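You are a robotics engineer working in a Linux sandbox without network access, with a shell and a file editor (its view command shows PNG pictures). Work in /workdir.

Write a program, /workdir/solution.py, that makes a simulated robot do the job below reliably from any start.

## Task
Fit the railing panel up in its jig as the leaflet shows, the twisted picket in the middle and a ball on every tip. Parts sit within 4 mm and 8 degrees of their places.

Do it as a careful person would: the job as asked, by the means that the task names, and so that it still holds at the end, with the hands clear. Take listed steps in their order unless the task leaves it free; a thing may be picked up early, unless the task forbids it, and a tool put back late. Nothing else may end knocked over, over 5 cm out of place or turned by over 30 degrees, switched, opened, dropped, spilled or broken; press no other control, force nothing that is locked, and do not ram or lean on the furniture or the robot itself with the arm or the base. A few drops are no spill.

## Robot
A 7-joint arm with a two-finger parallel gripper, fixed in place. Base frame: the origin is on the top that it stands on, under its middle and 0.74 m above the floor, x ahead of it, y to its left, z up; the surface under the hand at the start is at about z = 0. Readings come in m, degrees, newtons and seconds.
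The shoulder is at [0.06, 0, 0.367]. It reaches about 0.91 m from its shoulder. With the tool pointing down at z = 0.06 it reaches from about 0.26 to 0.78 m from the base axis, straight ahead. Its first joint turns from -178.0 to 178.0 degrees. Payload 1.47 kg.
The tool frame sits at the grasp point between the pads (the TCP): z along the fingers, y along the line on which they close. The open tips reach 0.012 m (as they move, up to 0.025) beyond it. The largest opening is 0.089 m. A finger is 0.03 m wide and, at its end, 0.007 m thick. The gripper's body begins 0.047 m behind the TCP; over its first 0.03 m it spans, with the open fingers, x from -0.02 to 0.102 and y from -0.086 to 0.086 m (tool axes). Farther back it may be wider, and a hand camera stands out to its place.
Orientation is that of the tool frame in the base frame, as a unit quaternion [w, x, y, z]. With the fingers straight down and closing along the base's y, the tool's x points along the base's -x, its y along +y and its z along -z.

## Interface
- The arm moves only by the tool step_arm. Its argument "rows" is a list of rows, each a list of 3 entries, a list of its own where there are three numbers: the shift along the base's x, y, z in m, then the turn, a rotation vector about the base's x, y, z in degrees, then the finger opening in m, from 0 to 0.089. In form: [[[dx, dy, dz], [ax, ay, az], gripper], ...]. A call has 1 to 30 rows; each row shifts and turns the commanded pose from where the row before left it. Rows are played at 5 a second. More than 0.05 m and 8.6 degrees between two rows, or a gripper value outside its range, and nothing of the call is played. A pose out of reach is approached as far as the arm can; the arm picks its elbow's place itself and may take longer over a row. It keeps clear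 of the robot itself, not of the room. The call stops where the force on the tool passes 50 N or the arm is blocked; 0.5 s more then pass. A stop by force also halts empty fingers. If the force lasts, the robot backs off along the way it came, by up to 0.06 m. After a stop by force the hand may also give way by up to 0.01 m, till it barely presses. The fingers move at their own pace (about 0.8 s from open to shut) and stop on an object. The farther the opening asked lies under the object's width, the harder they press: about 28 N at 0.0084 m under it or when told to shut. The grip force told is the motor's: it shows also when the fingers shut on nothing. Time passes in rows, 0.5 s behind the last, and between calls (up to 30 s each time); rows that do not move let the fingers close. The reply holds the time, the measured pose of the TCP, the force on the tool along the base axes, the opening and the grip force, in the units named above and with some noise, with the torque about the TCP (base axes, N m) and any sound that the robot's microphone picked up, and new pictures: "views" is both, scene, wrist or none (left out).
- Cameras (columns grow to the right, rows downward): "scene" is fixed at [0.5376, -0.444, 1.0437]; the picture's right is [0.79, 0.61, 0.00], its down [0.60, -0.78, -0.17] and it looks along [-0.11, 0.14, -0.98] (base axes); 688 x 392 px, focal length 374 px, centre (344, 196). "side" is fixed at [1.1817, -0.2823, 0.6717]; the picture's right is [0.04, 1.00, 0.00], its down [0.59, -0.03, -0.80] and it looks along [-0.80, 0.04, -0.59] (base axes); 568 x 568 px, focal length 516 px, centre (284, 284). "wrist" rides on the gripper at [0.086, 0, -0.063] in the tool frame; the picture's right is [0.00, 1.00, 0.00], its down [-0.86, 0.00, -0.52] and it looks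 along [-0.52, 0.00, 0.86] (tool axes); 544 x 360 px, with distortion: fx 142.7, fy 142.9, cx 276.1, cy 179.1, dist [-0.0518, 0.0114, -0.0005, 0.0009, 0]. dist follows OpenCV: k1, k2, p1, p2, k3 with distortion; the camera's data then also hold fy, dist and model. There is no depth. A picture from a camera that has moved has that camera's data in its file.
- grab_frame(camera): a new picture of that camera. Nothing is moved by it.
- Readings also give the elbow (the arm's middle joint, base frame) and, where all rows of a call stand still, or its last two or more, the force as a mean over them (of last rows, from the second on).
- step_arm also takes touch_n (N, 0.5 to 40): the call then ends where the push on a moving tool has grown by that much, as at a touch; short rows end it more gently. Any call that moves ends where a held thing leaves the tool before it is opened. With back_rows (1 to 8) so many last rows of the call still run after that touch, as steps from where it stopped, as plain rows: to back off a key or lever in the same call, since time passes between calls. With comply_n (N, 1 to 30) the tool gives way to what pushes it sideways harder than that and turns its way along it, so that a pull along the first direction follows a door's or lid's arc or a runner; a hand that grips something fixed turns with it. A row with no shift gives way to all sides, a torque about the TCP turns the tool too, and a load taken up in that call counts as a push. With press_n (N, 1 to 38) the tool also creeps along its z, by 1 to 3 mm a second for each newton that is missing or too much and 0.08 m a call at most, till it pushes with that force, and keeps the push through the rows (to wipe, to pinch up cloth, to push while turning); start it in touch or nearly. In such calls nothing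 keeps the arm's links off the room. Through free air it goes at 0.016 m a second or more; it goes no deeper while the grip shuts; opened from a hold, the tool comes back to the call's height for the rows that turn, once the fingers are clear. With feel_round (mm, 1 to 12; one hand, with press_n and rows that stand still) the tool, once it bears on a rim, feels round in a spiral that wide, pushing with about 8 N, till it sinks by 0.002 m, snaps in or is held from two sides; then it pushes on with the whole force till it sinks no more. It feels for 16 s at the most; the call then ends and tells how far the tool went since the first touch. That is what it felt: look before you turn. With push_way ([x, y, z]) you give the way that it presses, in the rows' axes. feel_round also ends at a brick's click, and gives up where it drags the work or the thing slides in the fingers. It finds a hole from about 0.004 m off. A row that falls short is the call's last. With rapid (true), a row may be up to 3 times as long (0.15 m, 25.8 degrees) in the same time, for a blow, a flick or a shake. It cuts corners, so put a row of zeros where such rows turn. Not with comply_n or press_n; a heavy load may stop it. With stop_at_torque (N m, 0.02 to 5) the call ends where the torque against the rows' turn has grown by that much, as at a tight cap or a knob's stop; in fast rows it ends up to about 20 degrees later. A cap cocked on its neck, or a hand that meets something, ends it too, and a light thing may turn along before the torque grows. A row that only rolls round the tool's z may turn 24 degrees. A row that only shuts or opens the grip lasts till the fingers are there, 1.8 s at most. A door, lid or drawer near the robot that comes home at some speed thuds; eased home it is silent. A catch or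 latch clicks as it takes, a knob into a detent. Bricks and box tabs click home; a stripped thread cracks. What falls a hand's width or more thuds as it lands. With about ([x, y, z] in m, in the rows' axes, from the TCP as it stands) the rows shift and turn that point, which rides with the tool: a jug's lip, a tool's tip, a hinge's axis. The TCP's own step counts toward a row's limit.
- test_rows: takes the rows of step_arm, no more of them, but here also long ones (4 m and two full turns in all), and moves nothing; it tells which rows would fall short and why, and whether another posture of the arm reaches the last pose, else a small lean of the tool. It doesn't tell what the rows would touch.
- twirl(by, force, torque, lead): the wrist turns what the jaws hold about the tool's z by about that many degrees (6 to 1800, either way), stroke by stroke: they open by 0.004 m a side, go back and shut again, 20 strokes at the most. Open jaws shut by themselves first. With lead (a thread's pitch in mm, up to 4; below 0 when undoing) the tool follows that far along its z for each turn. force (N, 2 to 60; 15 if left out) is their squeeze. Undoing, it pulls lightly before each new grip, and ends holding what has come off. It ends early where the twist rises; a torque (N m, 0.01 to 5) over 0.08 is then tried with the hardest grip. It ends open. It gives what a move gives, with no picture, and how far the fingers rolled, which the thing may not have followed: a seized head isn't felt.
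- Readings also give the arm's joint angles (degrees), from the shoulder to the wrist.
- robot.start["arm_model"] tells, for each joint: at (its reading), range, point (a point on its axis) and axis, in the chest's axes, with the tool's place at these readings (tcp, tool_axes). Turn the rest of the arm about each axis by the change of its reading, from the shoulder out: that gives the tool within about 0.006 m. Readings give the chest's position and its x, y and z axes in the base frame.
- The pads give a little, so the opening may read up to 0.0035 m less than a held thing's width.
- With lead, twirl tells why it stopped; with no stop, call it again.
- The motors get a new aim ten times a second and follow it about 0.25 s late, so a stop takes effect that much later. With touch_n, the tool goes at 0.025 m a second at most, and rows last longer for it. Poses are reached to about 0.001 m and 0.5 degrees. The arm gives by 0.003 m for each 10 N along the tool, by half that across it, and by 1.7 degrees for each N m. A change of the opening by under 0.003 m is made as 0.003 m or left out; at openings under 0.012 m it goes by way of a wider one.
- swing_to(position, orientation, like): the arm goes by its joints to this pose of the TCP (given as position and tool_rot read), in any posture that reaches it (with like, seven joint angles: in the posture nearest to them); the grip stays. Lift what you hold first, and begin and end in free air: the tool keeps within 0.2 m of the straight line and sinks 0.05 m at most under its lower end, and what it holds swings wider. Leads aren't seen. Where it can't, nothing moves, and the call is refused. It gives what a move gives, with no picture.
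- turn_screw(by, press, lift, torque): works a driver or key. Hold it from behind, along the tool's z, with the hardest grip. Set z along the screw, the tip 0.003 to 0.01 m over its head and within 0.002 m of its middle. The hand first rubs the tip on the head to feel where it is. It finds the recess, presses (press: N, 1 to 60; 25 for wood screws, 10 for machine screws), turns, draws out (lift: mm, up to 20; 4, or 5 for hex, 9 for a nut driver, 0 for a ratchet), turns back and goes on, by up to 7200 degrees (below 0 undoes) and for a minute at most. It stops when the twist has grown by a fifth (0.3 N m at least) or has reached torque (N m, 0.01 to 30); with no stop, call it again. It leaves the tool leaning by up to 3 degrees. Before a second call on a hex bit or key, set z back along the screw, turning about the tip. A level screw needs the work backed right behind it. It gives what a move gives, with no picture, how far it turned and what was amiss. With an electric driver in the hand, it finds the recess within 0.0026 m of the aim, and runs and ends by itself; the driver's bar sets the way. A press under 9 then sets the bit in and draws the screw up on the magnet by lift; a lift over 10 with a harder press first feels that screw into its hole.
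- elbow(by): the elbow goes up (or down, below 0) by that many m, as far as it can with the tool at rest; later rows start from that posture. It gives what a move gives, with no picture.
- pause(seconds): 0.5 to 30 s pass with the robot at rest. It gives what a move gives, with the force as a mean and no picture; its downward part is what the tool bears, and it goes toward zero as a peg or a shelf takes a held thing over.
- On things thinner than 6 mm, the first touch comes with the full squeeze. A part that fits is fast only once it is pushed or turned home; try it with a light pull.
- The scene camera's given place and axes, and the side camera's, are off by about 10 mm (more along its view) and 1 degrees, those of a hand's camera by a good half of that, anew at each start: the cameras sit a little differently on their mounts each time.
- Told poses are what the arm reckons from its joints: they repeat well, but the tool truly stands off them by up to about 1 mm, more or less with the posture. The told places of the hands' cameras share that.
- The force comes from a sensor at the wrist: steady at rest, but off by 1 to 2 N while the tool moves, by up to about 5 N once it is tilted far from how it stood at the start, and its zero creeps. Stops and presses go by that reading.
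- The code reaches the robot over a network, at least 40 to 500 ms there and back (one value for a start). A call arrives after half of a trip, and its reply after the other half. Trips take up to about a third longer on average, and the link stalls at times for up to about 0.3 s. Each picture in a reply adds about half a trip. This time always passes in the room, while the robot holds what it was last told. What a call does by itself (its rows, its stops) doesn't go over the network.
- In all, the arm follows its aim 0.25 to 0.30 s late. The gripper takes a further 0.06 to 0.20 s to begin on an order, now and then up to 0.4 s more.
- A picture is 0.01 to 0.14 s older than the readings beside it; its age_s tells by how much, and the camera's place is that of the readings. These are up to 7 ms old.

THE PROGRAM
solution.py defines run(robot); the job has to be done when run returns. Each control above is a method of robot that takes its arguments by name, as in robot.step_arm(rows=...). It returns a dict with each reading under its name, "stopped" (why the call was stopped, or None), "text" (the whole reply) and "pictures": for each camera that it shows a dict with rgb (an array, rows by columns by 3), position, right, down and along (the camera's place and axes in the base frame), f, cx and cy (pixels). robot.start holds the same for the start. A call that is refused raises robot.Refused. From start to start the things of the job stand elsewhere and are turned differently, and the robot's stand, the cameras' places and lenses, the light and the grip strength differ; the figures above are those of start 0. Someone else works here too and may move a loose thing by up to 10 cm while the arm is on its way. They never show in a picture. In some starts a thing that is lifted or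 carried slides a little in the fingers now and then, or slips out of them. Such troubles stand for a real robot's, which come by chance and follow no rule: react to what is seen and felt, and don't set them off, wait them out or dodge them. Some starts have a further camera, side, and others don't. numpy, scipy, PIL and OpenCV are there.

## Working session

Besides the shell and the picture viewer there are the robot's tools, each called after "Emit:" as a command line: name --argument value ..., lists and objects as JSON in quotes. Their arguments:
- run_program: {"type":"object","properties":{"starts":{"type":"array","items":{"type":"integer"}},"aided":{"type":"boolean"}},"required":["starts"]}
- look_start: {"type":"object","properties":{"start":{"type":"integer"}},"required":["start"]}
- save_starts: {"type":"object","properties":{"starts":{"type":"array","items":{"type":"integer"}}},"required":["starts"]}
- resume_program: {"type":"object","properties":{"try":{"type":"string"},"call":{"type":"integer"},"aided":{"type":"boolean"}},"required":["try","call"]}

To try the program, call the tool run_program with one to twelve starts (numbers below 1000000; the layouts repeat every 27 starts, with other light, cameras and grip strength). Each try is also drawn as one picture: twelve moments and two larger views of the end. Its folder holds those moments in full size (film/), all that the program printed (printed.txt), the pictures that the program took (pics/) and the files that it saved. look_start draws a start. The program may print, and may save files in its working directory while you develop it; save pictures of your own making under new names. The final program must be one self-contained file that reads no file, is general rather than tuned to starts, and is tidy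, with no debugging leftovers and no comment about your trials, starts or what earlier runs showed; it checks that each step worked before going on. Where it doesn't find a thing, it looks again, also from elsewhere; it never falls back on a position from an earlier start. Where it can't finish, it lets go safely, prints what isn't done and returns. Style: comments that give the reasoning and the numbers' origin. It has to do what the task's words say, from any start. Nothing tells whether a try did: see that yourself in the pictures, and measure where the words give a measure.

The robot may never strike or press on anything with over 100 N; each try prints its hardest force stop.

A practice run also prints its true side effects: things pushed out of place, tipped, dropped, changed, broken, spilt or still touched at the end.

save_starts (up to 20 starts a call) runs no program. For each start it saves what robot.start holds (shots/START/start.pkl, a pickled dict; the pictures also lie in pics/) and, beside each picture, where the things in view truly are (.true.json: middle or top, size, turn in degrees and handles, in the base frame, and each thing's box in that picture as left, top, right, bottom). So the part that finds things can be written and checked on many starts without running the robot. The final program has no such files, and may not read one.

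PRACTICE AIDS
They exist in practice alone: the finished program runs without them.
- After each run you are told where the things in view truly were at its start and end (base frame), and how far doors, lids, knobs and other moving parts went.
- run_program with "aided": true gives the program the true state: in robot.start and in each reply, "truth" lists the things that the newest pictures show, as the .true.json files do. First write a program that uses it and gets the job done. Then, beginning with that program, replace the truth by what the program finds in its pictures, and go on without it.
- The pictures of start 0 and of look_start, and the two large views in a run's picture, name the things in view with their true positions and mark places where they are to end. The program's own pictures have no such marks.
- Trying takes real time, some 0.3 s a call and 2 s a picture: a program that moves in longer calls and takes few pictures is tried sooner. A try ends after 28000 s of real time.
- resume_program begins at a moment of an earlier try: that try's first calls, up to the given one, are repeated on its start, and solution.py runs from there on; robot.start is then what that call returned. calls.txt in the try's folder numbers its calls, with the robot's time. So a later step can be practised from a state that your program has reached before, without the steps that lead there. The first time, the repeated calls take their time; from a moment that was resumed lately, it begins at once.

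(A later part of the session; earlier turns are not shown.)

```bash
cd /workdir && ls dev dev/src && cat dev/src/10_head.py dev/src/15_parts.py dev/src/20_arm.py
```

```text
dev:
ba1.pkl
ba1.py
ba2.pkl
ba2.py
base.py
col.py
collect.py
eng.py
exp1.py
f1.py
f2.py
fk.py
gfit.py
lay.py
lib.py
mont.py
src
t1.py
t2.py
t3.py
t4.py
t5.py
t6.py
t7.py
t8.py
t9.py
vis0.py

dev/src:
10_head.py
15_parts.py
20_arm.py
30_vision.py
35_find.py
38_room.py
"""Fit up the railing panel in its jig, in the order of the leaflet."""

from collections import namedtuple
from functools import cached_property
from itertools import product

import cv2
import numpy as np
from scipy.ndimage import gaussian_filter1d
from scipy.spatial.transform import Rotation

MM = 0.001
EX, EY, EZ = np.eye(3)


def unit(v):
    return v / np.linalg.norm(v, axis=-1, keepdims=True)


def turn(axis, degrees):
    return Rotation.from_rotvec(np.radians(degrees) * np.asarray(axis, float)).as_matrix()


def rotvec(R):
    """The rotation vector of a matrix, in degrees."""
    return Rotation.from_matrix(R).as_rotvec(degrees=True)


def heading(v):
    return np.degrees(np.arctan2(v[1], v[0]))


def wrap(angle, period=360.0):
    return (angle + period / 2) % period - period / 2


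class Pose:
    """A rigid placement: a rotation R, then a shift p."""

    def __init__(self, p=(0, 0, 0), R=np.eye(3)):
        self.p, self.R = np.array(p, float), np.array(R, float)

    def __matmul__(self, other):
        return Pose(self.p + self.R @ other.p, self.R @ other.R)

    def __call__(self, points):
        return self.p + np.asarray(points, float) @ self.R.T

    def inv(self):
        return Pose(-self.p @ self.R, self.R.T)

    def moved(self, shift):
        return Pose(self.p + shift, self.R)

    def at(self, z):
        return Pose([self.p[0], self.p[1], z], self.R)


def hand(yaw, lean=0.0):
    """Tool axes for fingers that point down, with the camera facing the heading `yaw`.

    A positive lean swings the finger tips towards the camera's side, which raises the camera.
    """
    return turn(EZ, yaw) @ turn(EY, lean) @ np.diag([-1.0, 1.0, -1.0])


class Mishap(Exception):
    """A step did not work out; the caller looks again and decides how to go on."""


# --------------------------------------------------------------------------------------------
# The parts. Sizes in mm, measured in close pictures and by the grip.
# --------------------------------------------------------------------------------------------

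Solid = namedtuple("Solid", "shape middle half")  # shape: box, rod (along z), ball or hole


class Kind:
    """A sort of part: its colour, its width between the jaws and the solids that make it up."""

    def __init__(self, name, colour, width, solids):
        self.name, self.colour, self.width, self.solids = name, colour, width, solids


def solid(shape, half_x, half_y, bottom, top, x=0.0):
    return Solid(shape, np.array([x, 0, (bottom + top) / 2]) * MM,
                 np.array([half_x, half_y, (top - bottom) / 2]) * MM)


def rail_kind(name, width, height):
    holes = [solid("hole", 6, 6, height / 2 - 2, height / 2, x=65 * i) for i in range(-2, 3)]
    return Kind(name, "steel", width * MM,
                [solid("box", 150, width / 2, -height / 2, height / 2)] + holes)


def bar_kind(name, width, *waist):
    # Both ends taper from 12 to 7 mm square over their last 4 mm.
    return Kind(name, "iron", width * MM,
                [solid("box", 6, 6, -86, 86), solid("box", 3.5, 3.5, -90, 90), *waist])


def ball_kind(name, colour, radius, centre):
    return Kind(name, colour, 2 * radius * MM,
                [solid("ball", radius, radius, centre - radius, centre + radius),
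                 solid("rod", 12, 12, 0, 12), solid("rod", 8.5, 8.5, 12, 20)])


# Rails lie along their x and bars along their z, both about their middles.
# Shoes and balls have their origin in the middle of the face that they stand on.
JIG = Kind("jig", "blue", 0.08, [solid("box", 180, 40, 0, 8)])
TUBE = rail_kind("tube rail", 30, 20)
FLAT = rail_kind("flat rail", 25, 8)
POST = bar_kind("end post", 20, solid("box", 10, 10, -70, 70))
PLAIN = bar_kind("plain picket", 12)
TWISTED = bar_kind("twisted picket", 16, solid("rod", 7.5, 7.5, -58, 58))
SHOE = Kind("shoe", "black", 0.029, [solid("rod", 14.5, 14.5, 0, 9.5),
                                     solid("rod", 11.5, 11.5, 13, 22), solid("rod", 10, 10, 9, 23)])
LARGE = ball_kind("large ball", "silver", 18, 34)
SMALL = ball_kind("small ball", "gold", 12, 29)
RAILS, BARS, FITTINGS = (TUBE, FLAT), (POST, PLAIN, TWISTED), (SHOE, LARGE, SMALL)

PITCH = 65 * MM  # from hole to hole
# Heights over the table in the finished panel.
JIG_TOP, TUBE_TOP, SHOULDER, FLAT_TOP, TIP = 0.008, 0.028, 0.168, 0.176, 0.188


def surface(part):
    """Points that span a solid, at most about 15 mm apart."""
    if part.shape in ("box", "hole"):
        points = list(product(*(np.linspace(-1, 1, 2 + int(h / 0.008)) for h in part.half)))
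    else:
        levels = np.linspace(-1, 1, 9 if part.shape == "ball" else 2)
        radii = np.sqrt(1 - levels ** 2) if part.shape == "ball" else np.ones(2)
        points = [turn(EZ, angle) @ [r, 0, z] for r, z in zip(radii, levels) for angle in range(0, 360, 30)]
    return part.middle + part.half * np.array(points)


SURFACES = {kind.name: [surface(part) for part in kind.solids] for kind in (JIG, *RAILS, *BARS, *FITTINGS)}


class Thing:
    """A part at a pose, with how well (0 to 1) the pictures bore that out."""

    def __init__(self, kind, pose, score=1.0):
        self.kind, self.pose, self.score = kind, pose, score

    @property
    def middle(self):
        return self.pose(self.kind.solids[0].middle)

    @property
    def points(self):
        return self.pose(np.vstack(SURFACES[self.kind.name]))

    @property
    def upright(self):
        """Within 15 degrees of the way it is fitted; the jaws square up that much."""
        return self.pose.R[2, 2] > 0.966

    def distance(self, point):
        return np.linalg.norm(self.points - point, axis=1).min()


def resting(kind, middle, R):
    """A part on the table with those axes, the middle of its first solid over that spot."""
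    pose = Pose(middle - R @ kind.solids[0].middle, R)
    return Thing(kind, pose.moved(-Thing(kind, pose).points[:, 2].min() * EZ))


def lying(kind, direction):
    """Axes of a shoe, ball or bar on its side, its foot towards that heading."""
    # The large ball's sphere is 6 mm thicker than its collar, 34 mm along: it lies at 10 degrees.
    return turn(EZ, direction) @ turn(EY, -80 if kind is LARGE else -90)


# --------------------------------------------------------------------------------------------
# Moving
# --------------------------------------------------------------------------------------------

def tip_reach(opening):
    """How far the finger tips lie beyond the TCP: 24.5 mm shut, 12 mm wide open."""
    return 0.0245 - 1.58 * opening ** 2


def tool_yaw(pose):
    """The `yaw` of hand(), counted so that no move between two poses crosses the wrist's stop.

    The last joint reads about 180 + azimuth - yaw and ends at 175 degrees either way.
    """
    azimuth = heading(pose.p)
    return azimuth + (heading(pose.R[:, 1]) - 90 - azimuth) % 360


class Arm:
    """Moves in absolute poses, on top of the robot's relative rows."""

    def __init__(self, robot):
        self.robot = robot
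        self.read(robot.start)
        self.aim = self.pose
        self.opening = min(self.width, 0.089)
        model = robot.start["arm_model"]
        shoulder, elbow, wrist = np.array(model["point"])[[1, 3, 4]]
        self.shoulder = robot.start["chest position"] + shoulder
        self.upper_arm, self.forearm = np.linalg.norm(elbow - shoulder), np.linalg.norm(wrist - elbow)
        # The wrist lies behind the TCP and off the tool's axis, on the side of the forearm.
        self.behind = (model["tcp"] - wrist) @ model["axis"][6]
        self.aside = np.linalg.norm(np.cross(model["tcp"] - wrist, model["axis"][6]))

    def read(self, reply):
        w, x, y, z = reply["tool_rot"]
        self.reply = reply
        self.pose = Pose(reply["position"], Rotation.from_quat([x, y, z, w]).as_matrix())
        self.width = reply["grip_width"]
        self.force = np.array(reply["wrist_force"])
        return reply

    def rows(self, start, goal, step, pace):
        yaw0, yaw1 = tool_yaw(start), tool_yaw(goal)
        lean0 = turn(EZ, -yaw0) @ start.R
        lean = rotvec(turn(EZ, -yaw1) @ goal.R @ lean0.T)
        count = int(np.ceil(max(np.linalg.norm(goal.p - start.p) / step,
                                (abs(yaw1 - yaw0) + np.linalg.norm(lean)) / pace, 1e-6)))
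        axes = [turn(EZ, yaw0 + t * (yaw1 - yaw0)) @ turn(lean, t) @ lean0
                for t in np.linspace(0, 1, count + 1)]
        return [[((goal.p - start.p) / count).tolist(), rotvec(b @ a.T).tolist(), self.opening]
                for a, b in zip(axes, axes[1:])]

    def go(self, *goals, step=0.035, pace=8.0, rest=0, views="none", **options):
        """Pass through the poses, then stand for `rest` rows. Returns why it stopped, or None."""
        rows = []
        for goal in goals:
            rows += self.rows(self.aim, goal, step, pace)
            self.aim = goal
        rows += [[[0, 0, 0], [0, 0, 0], self.opening]] * rest
        while rows:
            batch, rows = rows[:30], rows[30:]
            self.read(self.robot.step_arm(rows=batch, views="none" if rows else views, **options))
            if self.reply["stopped"] or "press_n" in options:
                self.aim = self.pose
            if self.reply["stopped"]:
                return self.reply["stopped"]
        return None

    def travel(self, *goals, **options):
        """A move through free air: any stop is a mishap."""
        stopped = self.go(*goals, **options)
        if stopped:
            raise Mishap(stopped)

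    def settle(self, goal):
        """Reach a pose closely: the joints stick by up to 1 mm, so aim off by what is missing."""
        self.travel(goal, rest=2)
        for _ in range(3):
            miss = (goal.p - self.pose.p) * [1, 1, 0]
            if np.linalg.norm(miss) < 0.5 * MM:
                break
            self.travel(self.aim.moved(miss), rest=2)

    def feel(self, shift, force, step=2 * MM, **options):
        """Shift the tool until it meets that force. Returns True if it did."""
        return bool(self.go(self.aim.moved(shift), step=step, touch_n=force, **options))

    def jaws(self, opening, **options):
        self.opening = float(np.clip(opening, 0, 0.089))
        self.go(rest=4, **options)

    def can_reach(self, *goals):
        legs = zip((self.aim, *goals), goals)
        rows = [row for start, goal in legs for row in self.rows(start, goal, 0.3, 40)]
        return "would fall short" not in self.robot.test_rows(rows=rows)

    def swing(self, pose):
        """Go to a pose high over the table, ending with the elbow up and the wrist unwound."""
        self.travel(self.pose.at(max(self.pose.p[2], 0.42)))
        x, y, z, w = Rotation.from_matrix(pose.R).as_quat()
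        azimuth = heading(pose.p)
        self.read(self.robot.swing_to(position=pose.p.tolist(), orientation=[w, x, y, z],
                                      like=[azimuth, 0, 0, 100, 0, 70, 180 + azimuth - tool_yaw(pose)]))
        self.aim = self.pose

    def raise_elbow(self):
        """Turns of the hand walk the elbow sideways, in the end as far as the wall: undo that."""
        sideways = unit(np.cross(EZ, self.pose([0, 0, -self.behind]) - self.shoulder))
        if abs((self.reply["elbow"] - self.shoulder) @ sideways) > 0.06:
            self.read(self.robot.elbow(by=0.2))
```

```bash
cd /workdir && cat dev/src/30_vision.py
```

```text
# --------------------------------------------------------------------------------------------
# Seeing
# --------------------------------------------------------------------------------------------

def ramp(x, zero, one):
    return np.clip((x - zero) / (one - zero), 0, 1)


def blur(image, sigma):
    return cv2.GaussianBlur(image.astype(np.float32), (0, 0), sigma)


def sample(image, uv, how=cv2.INTER_LINEAR):
    """The image at pixel places given as an array of rows by columns by 2."""
    return cv2.remap(image, uv.astype(np.float32), None, how)


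def told_pose(picture):
    axes = np.array([picture["right"], picture["down"], picture["along"]]).T
    return Pose(picture["position"], Rotation.from_matrix(axes).as_matrix())


class Picture:
    """A picture of any camera, taken at its word."""

    def __init__(self, picture):
        self.data = picture
        self.rgb = blur(picture["rgb"], 0.6)
        self.clear = np.ones(self.rgb.shape[:2], np.float32)

    @property
    def camera(self):
        return told_pose(self.data)

    def pixels(self, points):
        """Points in the camera's frame to pixels."""
        data = self.data
        k1, k2, p1, p2, _ = data.get("dist", [0] * 5)
        depth = np.maximum(points[..., 2], 1e-3)
        x, y = np.clip(points[..., 0] / depth, -3, 3), np.clip(points[..., 1] / depth, -3, 3)
        r2 = x * x + y * y
        k = 1 + k1 * r2 + k2 * r2 * r2
        x, y = x * k + 2 * p1 * x * y + p2 * (r2 + 2 * x * x), y * k + p1 * (r2 + 2 * y * y) + 2 * p2 * x * y
        return np.stack([data["f"] * x + data["cx"], data.get("fy", data["f"]) * y + data["cy"]], -1)

    def project(self, points):
        return self.pixels(self.camera.inv()(points))


class Eye:
    """What is known about the hand's camera: where it sits, and the colour it gives the wood."""

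    def __init__(self, tool, picture):
        self.told = self.mount = tool.inv() @ told_pose(picture)
        self.wood = None


class View(Picture):
    """A picture of the hand's camera."""

    def __init__(self, eye, picture, position, opening):
        super().__init__(picture)
        self.eye = eye
        # The camera's axes are told with one more digit than the tool's.
        self.tool = Pose(position, told_pose(picture).R @ eye.told.R.T)
        # The lens smears beyond 55 degrees off its axis, and the hand hides the foot of the picture.
        self.clear[:5] = self.clear[305:] = self.clear[:, :85] = self.clear[:, 467:] = 0
        inner, tip = opening / 2, tip_reach(opening)
        for side in (-1, 1):
            for box in (((-0.015, 0.015), (inner + 0.001, inner + 0.011), (-0.03, tip)),
                        ((-0.016, 0.016), (inner + 0.003, inner + 0.018), (-0.04, tip - 0.018)),
                        ((-0.016, 0.016), (inner * 0.6 + 0.007, inner + 0.03), (-0.07, tip - 0.042))):
                corners = np.array(list(product(*box))) * [1, side, 1]
                uv = self.pixels(eye.mount.inv()(corners))
                cv2.fillConvexPoly(self.clear, cv2.convexHull(uv.round().astype(np.int32)), 0)

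    @property
    def camera(self):
        return self.tool @ self.eye.mount

    def shows(self, point):
        return sample(self.clear, self.project(point)[None, None])[0, 0] > 0.99

    @cached_property
    def contrast(self):
        """Brightness and tint against the wood's. Shadows leave no mark in the tint."""
        q = self.rgb / self.eye.wood
        return np.dstack([q.mean(2), 1.5 * (q[..., 2] - q[..., 0])]).astype(np.float32)

    @cached_property
    def colours(self):
        """For each colour, how much each pixel looks like it (0 to 1).

        The hue, log(blue / red) against the wood's, hardly changes with the lighting: gold -0.8,
        brown racks -0.15, wood 0, floor, paper and silver 0.4, steel 0.6 and the jig 1.4.
        """
        q = self.rgb / self.eye.wood
        hue = np.log((q[..., 2] + 0.03) / (q[..., 0] + 0.03))
        light = q[..., 1]
        # The hand shades the table, so brightness is taken against that of the wood nearby.
        wooden = (np.abs(hue) < 0.1) & (light > 0.4)
        light = light * (blur(wooden, 12) + 0.02) / (blur(wooden * light, 12) + 0.02)
        black = ramp(light, 0.55, 0.4) * ramp(hue, -0.3, -0.1) * ramp(hue, 1.0, 0.8)
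        grey = ramp(hue, 0.1, 0.25) * ramp(hue, 1.1, 0.9)
        colours = {
            "wood": ramp(np.abs(hue), 0.17, 0.1) * ramp(light, 0.5, 0.65),
            "gold": ramp(hue, -0.2, -0.45),
            "silver": ramp(hue, 0.05, 0.2) * ramp(hue, 1.1, 0.9) * ramp(light, 0.3, 0.5),
            "steel": ramp(hue, 0.2, 0.45) * ramp(hue, 1.1, 0.9) * ramp(light, 1.1, 0.9),
            "iron": np.maximum(ramp(light, 0.8, 0.6) * ramp(hue, -0.14, -0.04) * ramp(hue, 1.0, 0.8),
                               grey * ramp(light, 1.2, 1.0)),
            "black": black,
            "blue": ramp(hue, 0.5, 1.0),
        }
        return {name: image.astype(np.float32) for name, image in colours.items()}


def outline(part, eye):
    """Points along the outline of one solid as seen from `eye`, with their tangents."""
    shape, middle, half = part
    eye = eye - middle
    lines = []

    def straight(centre, axis):
        count = max(2, min(25, int(half[axis] / 0.002)))
        along = np.linspace(-1, 1, count) * (half[axis] - min(0.002, 0.6 * half[axis]))
        lines.append((centre + along[:, None] * np.eye(3)[axis], np.tile(np.eye(3)[axis], (count, 1))))

    angles = np.linspace(0, 2 * np.pi, 36, endpoint=False)[:, None]
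    if shape == "ball":
        towards, k = unit(eye), half[0] / np.linalg.norm(eye)
        a = unit(np.cross(towards, [0.1, 0.2, 1]))
        b = np.cross(towards, a)
        ring = a * np.cos(angles) + b * np.sin(angles)
        lines.append((half[0] * (k * towards + np.sqrt(1 - k * k) * ring), np.cross(towards, ring)))
    elif shape == "rod":
        ring = EX * np.cos(angles) + EY * np.sin(angles)
        facing = ring @ eye > half[0]
        for end in (-1, 1):
            rim = ring[facing != (end * eye[2] > half[2])]
            lines.append((half[0] * rim + end * half[2] * EZ, np.cross(EZ, rim)))
            if facing.any():
                aside = end * np.degrees(np.arccos(half[0] / np.hypot(*eye[:2])))
                straight(half[0] * turn(EZ, heading(eye) + aside) @ EX, 2)
    else:
        for axis, first, second in product(range(3), (-1, 1), (-1, 1)):
            corner = np.roll([0, first, second], axis)
            faces_seen = np.sum(corner * eye > half)
            if (corner[2] == 1 and eye[2] > 0) if shape == "hole" else faces_seen == 1:
                straight(corner * half, axis)
    if not lines:
        return np.zeros((0, 3)), np.zeros((0, 3))
    return middle + np.vstack([p for p, _ in lines]), np.vstack([t for _, t in lines])


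def in_line(part, eye, points):
    """Which of the sight lines from `eye` through the points meet the solid."""
    start, way = (eye - part.middle) / part.half, (points - eye) / part.half + 1e-12
    near, far = np.zeros(len(points)), np.full(len(points), np.inf)
    round_axes = {"rod": 2, "ball": 3}.get(part.shape, 0)
    if round_axes:
        s, w = start[:round_axes], way[:, :round_axes]
        a, b = np.sum(w * w, 1), w @ s
        root = np.sqrt(np.maximum(b * b - a * (s @ s - 1), 0))
        near, far = np.maximum(near, (-b - root) / a), (-b + root) / a
    for axis in range(round_axes, 3):
        t = (np.array([[-1], [1]]) - start[axis]) / way[:, axis]
        near, far = np.maximum(near, t.min(0)), np.minimum(far, t.max(0))
    return near < far


def silhouette(view, kind, seen, others=()):
    """The part's outline in a view: points in its own frame, pixels and outward normals.

    `seen` is its pose in the camera's frame. Stretches in line with other things are left out.
    """
    eye = seen.inv().p
    found = []
    for part in kind.solids:
        points, tangents = outline(part, eye)
        uv = view.pixels(seen(points))
        along = unit(view.pixels(seen(points + 1e-4 * tangents)) - uv + 1e-9)
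        normals = along[:, ::-1] * [-1, 1]
        outward = np.sign(np.sum((uv - view.pixels(seen(part.middle))) * normals, 1) + 1e-9)
        normals *= outward[:, None] * (-1 if part.shape == "hole" else 1)
        keep = seen(points)[:, 2] > 0.02
        for other in kind.solids:
            if other is not part and "hole" not in (other.shape, part.shape):
                keep &= ~in_line(other, eye, points)
        found.append(np.hstack([points, uv, normals])[keep])
    found = np.vstack(found)
    for thing in others:
        camera = thing.pose.inv() @ view.camera
        for other in thing.kind.solids:
            found = found[~in_line(other, camera.p, (camera @ seen)(found[:, :3]))]
    if len(found):
        found = found[sample(view.clear, (found[:, 3:5] + 2 * found[:, 5:])[None])[0] > 0.99]
    return found[:, :3], found[:, 3:5], found[:, 5:]


def edges(view, colour, uv, normals, reach):
    """Search along each normal for the step from that colour to another: offsets and weights."""
    steps = np.arange(-reach - 2, reach + 2.01, 0.5)
    at = uv[:, None] + steps[:, None] * normals[:, None]
    along = normals[:, None, ::-1] * [-1, 1]
    profile = sum(sample(view.contrast, at + k * along, cv2.INTER_CUBIC) for k in (-1, 0, 1)) / 3
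    slope = np.linalg.norm(gaussian_filter1d(profile, 1.0, axis=1, order=1), axis=2) * 2
    # Shiny parts mirror the wood at their rim, so the inside is judged 2 and 4 px in.
    inside = np.maximum(*(sample(view.colours[colour], at - k * normals[:, None]) for k in (2, 4)))
    change = np.clip(inside - sample(view.colours[colour], at + 2 * normals[:, None]), 0, 1)[:, 4:-4]
    before, here, after = slope[:, 3:-5], slope[:, 4:-4], slope[:, 5:-3]
    steps = steps[4:-4]
    # 0.08 per pixel is the slope of a clear edge; the wood's grain gives about 0.02.
    weight = np.minimum(here / 0.08, 1) * (0.15 + 0.85 * change) * ((here >= before) & (here > after))
    pick = np.arange(len(uv)), np.argmax(weight * np.sqrt(here) * np.exp(-(steps / reach) ** 2), 1)
    bend = np.minimum(before[pick] - 2 * here[pick] + after[pick], -1e-9)
    offsets = steps[pick[1]] + 0.5 * np.clip(0.5 * (before[pick] - after[pick]) / bend, -1, 1)
    return offsets, weight[pick]


def adjust(views, kind, place, spread, reaches, others=()):
    """Fit parameters so that a part's outline meets the edges in the views.

    place(x, view) is the part's pose in that camera's frame; spread[i] is how far x[i] is expected
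    to lie from 0. Returns x and the share of the outline that has a fitting edge within a pixel.
    """
    spread = np.asarray(spread, float)
    free = np.flatnonzero(spread)
    x, support = np.zeros(len(spread)), 0.0
    for reach in reaches:
        rows, agreed = [], []
        for view in views:
            points, uv, normals = silhouette(view, kind, place(x, view), others)
            if len(points) < 4:
                continue
            offsets, weights = edges(view, kind.colour, uv, normals, reach)
            slopes = [np.sum((view.pixels(place(x + 0.01 * spread * (np.arange(len(x)) == i), view)(points))
                              - uv) * normals, 1) / 0.01 for i in free]
            agreed.append((np.abs(offsets) < 1) * np.minimum(2 * weights, 1))
            # Neighbours along an edge err together: a view counts as 20 readings good to 0.3 px.
            rows.append(np.column_stack(slopes + [offsets, weights * min(1, 20 / len(points)) / 0.3 ** 2]))
        if not rows:
            break
        rows = np.vstack(rows)
        J, offsets, weights = rows[:, :-2], rows[:, -2], rows[:, -1]
        step = np.zeros(len(free))
        for scale in np.linspace(reach, max(0.5, reach / 4), 6):
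            w = weights / (1 + ((offsets - J @ step) / scale) ** 2)
            step = np.linalg.solve(J.T @ (w[:, None] * J) + np.eye(len(free)),
                                   J.T @ (w * offsets) - x[free] / spread[free])
        x[free] += step * spread[free]
        support = np.concatenate(agreed).mean()
    return x, support


def nudge(pose, x, pivot):
    """Shift a pose by x[:3] mm and turn it by x[3:] degrees, in the axes of `pivot` and about it."""
    return pivot @ Pose(x[:3] * MM, turn(x[3:6], 1)) @ pivot.inv() @ pose


def refine(views, thing, spread, reaches=(5, 3, 2, 1.5, 1.5), pivot=None, others=()):
    """A thing that stands still, fitted to views. By default it turns about its origin, in base axes."""
    pivot = pivot or Pose(thing.pose.p)
    x, support = adjust(views, thing.kind, lambda x, view: view.camera.inv() @ nudge(thing.pose, x, pivot),
                        spread, reaches, others)
    return Thing(thing.kind, nudge(thing.pose, x, pivot), support)


def refine_held(views, kind, grip, spread, reaches=(4, 3, 2, 1.5, 1.5)):
    """The same for a thing in the hand; `grip` is its pose in the tool's frame."""
    x, support = adjust(views, kind, lambda x, view: view.eye.mount.inv() @ nudge(grip, x, Pose()),
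                        spread, reaches)
    return nudge(grip, x, Pose()), support


def calibrate(views, jig):
    """Find the camera's true mount together with the jig, from views with the hand turned many ways.

    The told mount is off by some 6 mm and 0.6 degrees, far more than the holes forgive.
    """
    eye = views[0].eye

    def poses(x):
        return nudge(eye.mount, x[:6], Pose(eye.mount.p)), nudge(jig, x[6:], Pose(jig.p))

    def place(x, view):
        mount, plate = poses(x)
        return (view.tool @ mount).inv() @ plate

    x, support = adjust(views, JIG, place, [8, 8, 8, 1, 1, 1, 20, 20, 1, 0, 0, 3],
                        (20, 14, 10, 6, 4, 3, 2, 1.5, 1.5))
    eye.mount, jig = poses(x)
    return jig, support


def blue_plates(picture):
    """Blue patches on the table within reach, the most jig-like first: (misfit, pose)."""
    cell = 3 * MM
    line = np.arange(-0.9, 0.9, cell)
    grid = np.dstack([*np.meshgrid(line, line), np.full((len(line),) * 2, JIG_TOP)])
    blue = ((picture.rgb[..., 2] > 1.4 * picture.rgb[..., 0] + 4) * picture.clear).astype(np.float32)
    mask = (sample(blue, picture.project(grid)) > 0.5).astype(np.uint8)
    found = []
    for contour in cv2.findContours(mask, cv2.RETR_EXTERNAL, cv2.CHAIN_APPROX_NONE)[0]:
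        centre, sides, angle = cv2.minAreaRect(contour)
        centre, (width, length) = line[0] + cell * np.array(centre), np.sort(sides) * cell
        if width > 0.04 and length > 0.1 and 0.25 < np.hypot(*centre) < 0.8:
            # The plate's x is its long side, taken to point away from the robot.
            yaw = heading(centre) + wrap(angle + 90 * (sides[1] > sides[0]) - heading(centre), 180)
            found.append((abs(length - 0.36) + 4 * abs(width - 0.08), Pose([*centre, 0], turn(EZ, yaw))))
    return sorted(found, key=lambda item: item[0])


def wood_colour(view, jig):
    """The median of the warm pixels round the jig."""
    around = np.dstack([*np.meshgrid(np.linspace(-0.25, 0.25, 50), np.linspace(-0.12, 0.12, 30)),
                        np.zeros((30, 50))])
    rgb = sample(view.rgb, view.project(jig(around))).reshape(-1, 3)
    return np.median(rgb[rgb[:, 2] < 0.8 * rgb[:, 0]], 0)
```

```bash
cd /workdir && cat dev/src/35_find.py dev/src/38_room.py
```

```text
# --------------------------------------------------------------------------------------------
# Finding the loose parts
# --------------------------------------------------------------------------------------------

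CELL = 2 * MM
# Scores that a true part exceeds and a stain, a shadow or another part does not.
LEAST_SCORE = {TUBE: 0.5, FLAT: 0.55, POST: 0.55, PLAIN: 0.5, TWISTED: 0.5, SHOE: 0.72, LARGE: 0.62, SMALL: 0.7}


def smooth(image, inside):
    """The mean of a map over the cells whose offsets (u, v) in m satisfy `inside`."""
    line = np.arange(-90, 91) * CELL
    kernel = inside(*np.meshgrid(line, line)).astype(np.float32)
    rows, columns = (np.abs(k - 90).max() for k in np.nonzero(kernel))
    kernel = kernel[90 - rows:91 + rows, 90 - columns:91 + columns]
    return cv2.filter2D(image, -1, kernel / kernel.sum(), borderType=cv2.BORDER_CONSTANT)


def ring(image, inner, outer):
    return smooth(image, lambda u, v: (np.hypot(u, v) >= inner) & (np.hypot(u, v) <= outer))


def stripe(image, direction, along, across):
    """The mean over the cells within those ranges, either way, along and across a heading."""
    def inside(u, v):
        c, s = np.cos(np.radians(direction)), np.sin(np.radians(direction))
        x, y = np.abs(c * u + s * v), np.abs(c * v - s * u)
        return (along[0] <= x) & (x <= along[1]) & (across[0] <= y) & (y <= across[1])
    return smooth(image, inside)


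def distance_to(mask):
    """For each cell, how far it is to the nearest cell of the mask, in m."""
    return np.minimum(cv2.distanceTransform((~mask).astype(np.uint8), cv2.DIST_L2, 5) * CELL, 1)


def peaks(score, least, apart, most):
    """Cells of the highest scores that lie that far apart, the best first."""
    score, found = score.copy(), []
    while len(found) < most and score.max() > least:
        row, column = np.unravel_index(np.argmax(score), score.shape)
        found.append((row, column))
        cv2.circle(score, (int(column), int(row)), int(apart / CELL), 0, -1)
    return found


def fill(views, thing):
    """How much more of a ball's colour lies within its sphere's outline than just round it."""
    sphere, found = Kind("sphere", thing.kind.colour, 0, thing.kind.solids[:1]), []
    for view in views:
        centre = view.project(thing.middle)
        rim = silhouette(view, sphere, view.camera.inv() @ thing.pose)[1] - centre
        if len(rim):
            inner, outer = (sample(view.colours[sphere.colour], (centre + k * rim)[None])[0] for k in (0.55, 1.3))
            found.extend(inner - outer)
    return np.mean(found) if found else 0.0


def fit_small(views, kind, middle, others=()):
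    """A shoe or ball near that spot: standing, on its side or, a shoe only, on its head."""
    def fit(R, spin):
        guess = resting(kind, middle, R)
        thing = refine(views, guess, [5, 5, 0.5, 0, 0, spin], pivot=Pose(guess.middle), others=others)
        if kind is LARGE:  # Its rim mirrors the wood, which leaves little of an outline.
            thing.score = 0.3 * thing.score + 0.7 * fill(views, thing)
        return thing

    found = [fit(np.eye(3), 0)] + [fit(lying(kind, direction), 25) for direction in range(0, 360, 45)]
    if kind is SHOE:
        found.append(fit(turn(EX, 180), 0))
    # A fallen posture has more freedom to fit, so it has to win by a margin.
    return max(found, key=lambda thing: thing.score + 0.06 * thing.upright)


def fit_long(views, kind, middle, direction, others=()):
    """A rail or a fallen bar along that line, at whatever height, slope and roll."""
    along = turn(EZ, direction)
    if kind in BARS:
        guesses = [resting(kind, middle, lying(kind, direction))]
    else:
        guesses = [resting(kind, middle, along @ turn(EX, roll)) for roll in (0, 90, -37, 37)]
        guesses = guesses[:2] if kind is TUBE else guesses
    guesses += [Thing(kind, guesses[0].pose.moved([0, 0, 0.012]))]  # on its rest, or on the jig
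    found = [refine(views, g, [8, 4, 4, 0 if kind in BARS else 3, 3, 3], (6, 4, 3, 2, 1.5, 1.5),
                    Pose(g.middle, along), others) for g in guesses]
    return max(found, key=lambda thing: thing.score + (0.15 if kind is TUBE else 0.05) * thing.upright)


def select(found, wanted, others):
    """The best of the found things, at most wanted[kind] of each and no two in one place."""
    chosen = []
    for thing in sorted(found, key=lambda thing: -thing.score):
        if (thing.score > LEAST_SCORE[thing.kind]
                and sum(other.kind is thing.kind for other in chosen) < wanted[thing.kind]
                and all(other.distance(thing.middle) > 0.017 for other in [*chosen, *others])):
            chosen.append(thing)
    return chosen


class Survey:
    """The table as several views agree on it, on a grid in the jig's frame.

    A place at the right height looks the same from everywhere; at a wrong height the views differ.
    """

    CORNER, FAR_CORNER = np.array([-0.44, -0.34]), np.array([0.58, 0.36])  # all that is in reach

    def __init__(self, views, jig):
        self.views, self.jig = views, jig
        u, v = np.meshgrid(*(np.arange(*ends, CELL) for ends in zip(self.CORNER, self.FAR_CORNER)))
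        self.grid = jig(np.dstack([u, v, 0 * u]))
        wood, seen = self.layers("wood", 0)
        self.bare = (wood * seen).max(0)

    def cells(self, points):
        """The column and row of the cell under each point."""
        cells = np.round((self.jig.inv()(points)[..., :2] - self.CORNER) / CELL).astype(np.int32)
        return np.clip(cells, 0, np.array(self.bare.shape[::-1], np.int32) - 1)

    def heights(self, things):
        """A map of how high those things rise."""
        heights = np.zeros_like(self.bare)
        parts = [thing.pose(points) for thing in things for points in SURFACES[thing.kind.name]]
        for points in sorted(parts, key=lambda points: points[:, 2].max()):
            cv2.fillConvexPoly(heights, cv2.convexHull(self.cells(points)), points[:, 2].max())
        return heights

    def layers(self, colour, z):
        """For each view, that colour at that height over each cell, and whether the view shows it."""
        places = [view.project(self.grid + z * EZ) for view in self.views]
        return (np.array([sample(view.colours[colour], uv) for view, uv in zip(self.views, places)]),
                np.array([sample(view.clear, uv) for view, uv in zip(self.views, places)]))

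    def agreed(self, colour, z):
        values, seen = self.layers(colour, z)
        return (values * seen).sum(0) / np.maximum(seen.sum(0), 1.5)

    def nearest_views(self, point):
        showing = [view for view in self.views if view.shows(point)]
        return sorted(showing, key=lambda view: np.linalg.norm(view.camera.p - point))[:4]

    def fittings(self, kind, others):
        """Shoes or balls: spots of their colour and size that hide the wood and have it round them."""
        _, middle, (radius, _, _) = kind.solids[0]
        layers = [self.agreed(kind.colour, z) for z in (max(middle[2], 0.018), radius)]
        spot = np.maximum(*(ring(layer, 0, 0.7 * radius) - 1.5 * ring(layer, radius + 0.008, radius + 0.016)
                            for layer in layers))
        around = ring(self.bare, radius + 0.006, radius + 0.014)
        score = spot * (1 - ring(self.bare, 0, 0.006)) * ramp(around, 0.1, 0.7) * (self.heights(others) == 0)
        spots = [self.grid[cell] for cell in peaks(score, 0.25, 0.028, 5)]
        return [fit_small(self.nearest_views(spot), kind, spot, others) for spot in spots]

    def long_parts(self, kinds, others):
        """Rails or fallen bars: stripes of their colour, unlike what lies beside and beyond them."""
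        length, half = max(kinds[0].solids[0].half), min(kind.width for kind in kinds) / 2
        colour = self.agreed(kinds[0].colour, 0.012 if kinds[0] in BARS else 0.016)
        colour[self.heights([other for other in others if other.kind is not JIG]) > 0] = 0
        scores = [stripe(colour, direction, (0, length), (0, 0.8 * half))
                  - 0.5 * stripe(colour, direction, (0, length), (half + 0.008, half + 0.014))
                  - 0.3 * stripe(colour, direction, (length + 0.004, length + 0.02), (0, half))
                  for direction in range(0, 180, 3)]
        direction = 3 * np.argmax(scores, 0) + heading(self.jig.R[:, 0])
        lines = []
        for cell in peaks(np.max(scores, 0), 0.4, 0.02, 40):
            offsets = [turn(EZ, -along) @ (self.grid[cell] - middle) for middle, along in lines]
            if len(lines) < 4 and all(abs(u) > length or abs(v) > 0.022 for u, v, _ in offsets):
                lines.append((self.grid[cell], direction[cell]))
        others = [other for other in others if other.kind is not JIG]
        return [fit_long(self.nearest_views(middle), kind, middle, along, others)
                for middle, along in lines for kind in kinds]

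    def standing_bars(self, others):
        """Bars in the rack: spots with iron over them at every height, in every view that shows it."""
        layers = [self.layers("iron", z) for z in np.arange(0.05, 0.18, 0.02)]
        iron, seen = np.array(layers).transpose(1, 0, 2, 3, 4)
        each = ((iron * seen).sum(0) + 0.7) / (seen.sum(0) + 1)
        score = (each.min(0) + each.mean(0)) / 2
        score = (ring(score, 0, 0.004) - ring(score, 0.016, 0.024)) * (self.heights(others) == 0)
        poses = [Pose(self.grid[cell] + 0.096 * EZ, self.jig.R) for cell in peaks(score, 0.25, 0.025, 8)]
        # The two sorts of picket look too alike from afar; the jaws tell them apart.
        return [refine(self.views, Thing(kind, pose), [4, 4, 3, 0.5, 0.5, 0],
                       others=[Thing(POST, other) for other in poses if other is not pose])
                for pose in poses for kind in (POST, PLAIN)]


# --------------------------------------------------------------------------------------------
# Keeping clear
# --------------------------------------------------------------------------------------------

def hand_spheres(opening):
    """The hand as spheres in the tool's frame: x, y, z, radius, and the room to leave round each.

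    The sizes are the data sheet's; the fingers' linkage draws in as they shut.
    """
    inner, tip = opening / 2, tip_reach(opening)
    spheres = []
    for side in (-1, 1):
        spheres += [(x, side * (inner + r), tip - back, r, 0.004) for x in (-0.01, 0, 0.01)
                    for back, r in ((0.005, 0.004), (0.015, 0.005), (0.027, 0.006))]
        spheres += [(0, side * (inner + 0.008), tip - 0.045, 0.014, 0.008),
                    (0, side * (0.7 * inner + 0.035), -0.066, 0.02, 0.01)]
    spheres += [(x, y, -0.063, 0.017, 0.01) for x in (0.03, 0.06, 0.086) for y in (-0.015, 0.015)]
    spheres += [(0.06, 0, -0.11, 0.03, 0.01)] + [(0, 0, z, 0.043, 0.015) for z in (-0.11, -0.15, -0.2, -0.25)]
    return np.array(spheres)


def arm_spheres(arm, tcp, along):
    """Centres of spheres along the wrist and forearm, with the elbow up, and the reach to spare."""
    flange = tcp - arm.behind * along
    elbow = arm.shoulder + 0.25 * EZ
    for _ in range(3):
        wrist = flange + arm.aside * unit(np.cross(along, np.cross(elbow - flange, along)))
        span = np.linalg.norm(wrist - arm.shoulder, axis=1, keepdims=True)
        outward = (wrist - arm.shoulder) / span
        right = unit(np.cross(outward, EZ))
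        foot = (span ** 2 + arm.upper_arm ** 2 - arm.forearm ** 2) / (2 * span)
        elbow = arm.shoulder + foot * outward + np.cross(right, outward) * np.sqrt(
            np.maximum(arm.upper_arm ** 2 - foot ** 2, 0))
    # The forearm bows out to the right, by 65 mm at 0.1 to 0.18 m from the wrist.
    centres = [wrist + back * unit(elbow - wrist) + bow * right
               for back, bow in ((0, 0), (0, 0.02), (0.05, 0), (0.05, 0.04), (0.1, 0.02), (0.1, 0.065),
                                 (0.15, 0.065), (0.2, 0.05), (0.25, 0.02), (0.3, 0))]
    return np.stack(centres, 1), arm.upper_arm + arm.forearm - span[:, 0]


class Room:
    """The free space over the table."""

    LEVELS = np.arange(0.005, 0.275, 0.005)

    def __init__(self, arm, survey, heights):
        self.arm, self.survey = arm, survey
        # For each level, how far it is across the table to something that rises so high.
        self.across = np.array([distance_to(heights > level - 0.003) for level in self.LEVELS])

    def clearance(self, points):
        columns, rows = np.moveaxis(self.survey.cells(points), -1, 0)
        gaps = np.full(points.shape[:-1], np.inf)
        for level, across in zip(self.LEVELS, self.across):
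            gaps = np.minimum(gaps, np.hypot(across[rows, columns], np.maximum(points[..., 2] - level, 0)))
        return gaps

    def ease(self, poses, opening, held=None):
        """For each tool pose: 1 or more with room to spare, 0 at a touch, less if out of reach."""
        tcp, axes = np.array([pose.p for pose in poses]), np.array([pose.R for pose in poses])
        spheres = hand_spheres(opening)
        if held:
            spheres = np.vstack([spheres, [(*point, 0.002, 0.01) for point in held.points[::3]]])
        links, spare = arm_spheres(self.arm, tcp, axes[:, :, 2])
        centres = np.hstack([tcp[:, None] + spheres[:, :3] @ axes.transpose(0, 2, 1), links])
        radii, margins = np.vstack([spheres[:, 3:], [(0.044, 0.02)] * links.shape[1]]).T
        # Finger tips and the held part may come down to the table; nothing else may.
        above = np.where(radii > 0.01, centres[..., 2], np.inf)
        ease = ((np.minimum(self.clearance(centres), above) - radii) / margins).min(1)
        return np.minimum(ease, (spare - 0.003) / 0.005)


def top_grip(thing, R):
    """The tool's pose to take a thing with those tool axes, the finger tips just short of its underside.

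    A leaning hand takes it towards the low edge of the pads, which are 30 mm wide.
    """
    points = thing.points
    underside = points[np.linalg.norm((points - thing.middle)[:, :2], axis=1) < 0.03, 2].min()
    pose = Pose(thing.middle + 0.009 * R[2, 0] * R[:, 0], R)
    lowest = pose([[x, 0, tip_reach(thing.kind.width)] for x in (-0.015, 0.015)])[:, 2].min()
    return pose.moved(R[:, 2] * max(underside + 0.0025 - lowest, 0) / R[2, 2])


def grips(thing):
    """Ways to take a thing from above, as (cost, tool pose). Cheap: no lean, camera facing outwards."""
    if thing.kind in FITTINGS and abs(thing.pose.R[2, 2]) > 0.8:
        yaws, shifts = heading(thing.middle) + np.arange(30, 331, 15), [0]
        along = np.zeros(3)
    else:
        along = thing.pose.R[:, 0 if thing.kind in RAILS else 2]
        yaws = heading(along) + np.array([0, 180])
        shifts = [0] if thing.kind in FITTINGS else [0, -0.03, 0.03]
        if thing.kind in (LARGE, SMALL):  # A sphere may be gripped askew.
            yaws = np.add.outer(yaws, [0, -15, 15, -30, 30]).ravel()
    return [(lean + 0.1 * abs(wrap(yaw - heading(thing.middle) - 180)) + 1000 * abs(shift),
             top_grip(thing, hand(yaw, lean)).moved(shift * along))
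            for yaw, lean, shift in product(yaws, (0, 8, 16, 22, 28, 35, 42), shifts)]


def slanted_grips(thing):
    """Ways to take a fallen thing so that it can be turned on end.

    The quarter turn is split as 55 and -35 degrees of lean: more of either meets the table.
    """
    axis = thing.pose.R[:, 2]
    if axis[2] < -0.8:  # a shoe on its head
        return [(0.1 * abs(offset), top_grip(thing, hand(heading(thing.middle) + 180 + offset, 50)))
                for offset in range(-120, 121, 30)]
    if thing.kind in BARS:  # either end may become the top
        return [(0, top_grip(thing, hand(heading(end * axis), 55)).moved(0.068 * end * axis)) for end in (-1, 1)]
    return [(0, top_grip(thing, hand(heading(axis), 55)))]


def grip_width(thing):
    """How wide a thing is between jaws that come from above."""
    if thing.kind in RAILS:
        return np.ptp(thing.points @ unit(np.cross(EZ, thing.pose.R[:, 0])))
    return thing.kind.width


def squared(grip):
    """A thing's pose in the tool's frame once the jaws have centred it and squared it to the pads."""
    z = grip.R[:, 2]
    if abs(z[1]) > 0.5:  # A rail that is pinched across its edges stays as it is.
        return Pose(grip.p * [1, 0, 1], grip.R)
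    z = unit(z * [1, 0, 1])
    return Pose(grip.p * [1, 0, 1], np.column_stack([np.cross(EY, z), EY, z]))
```

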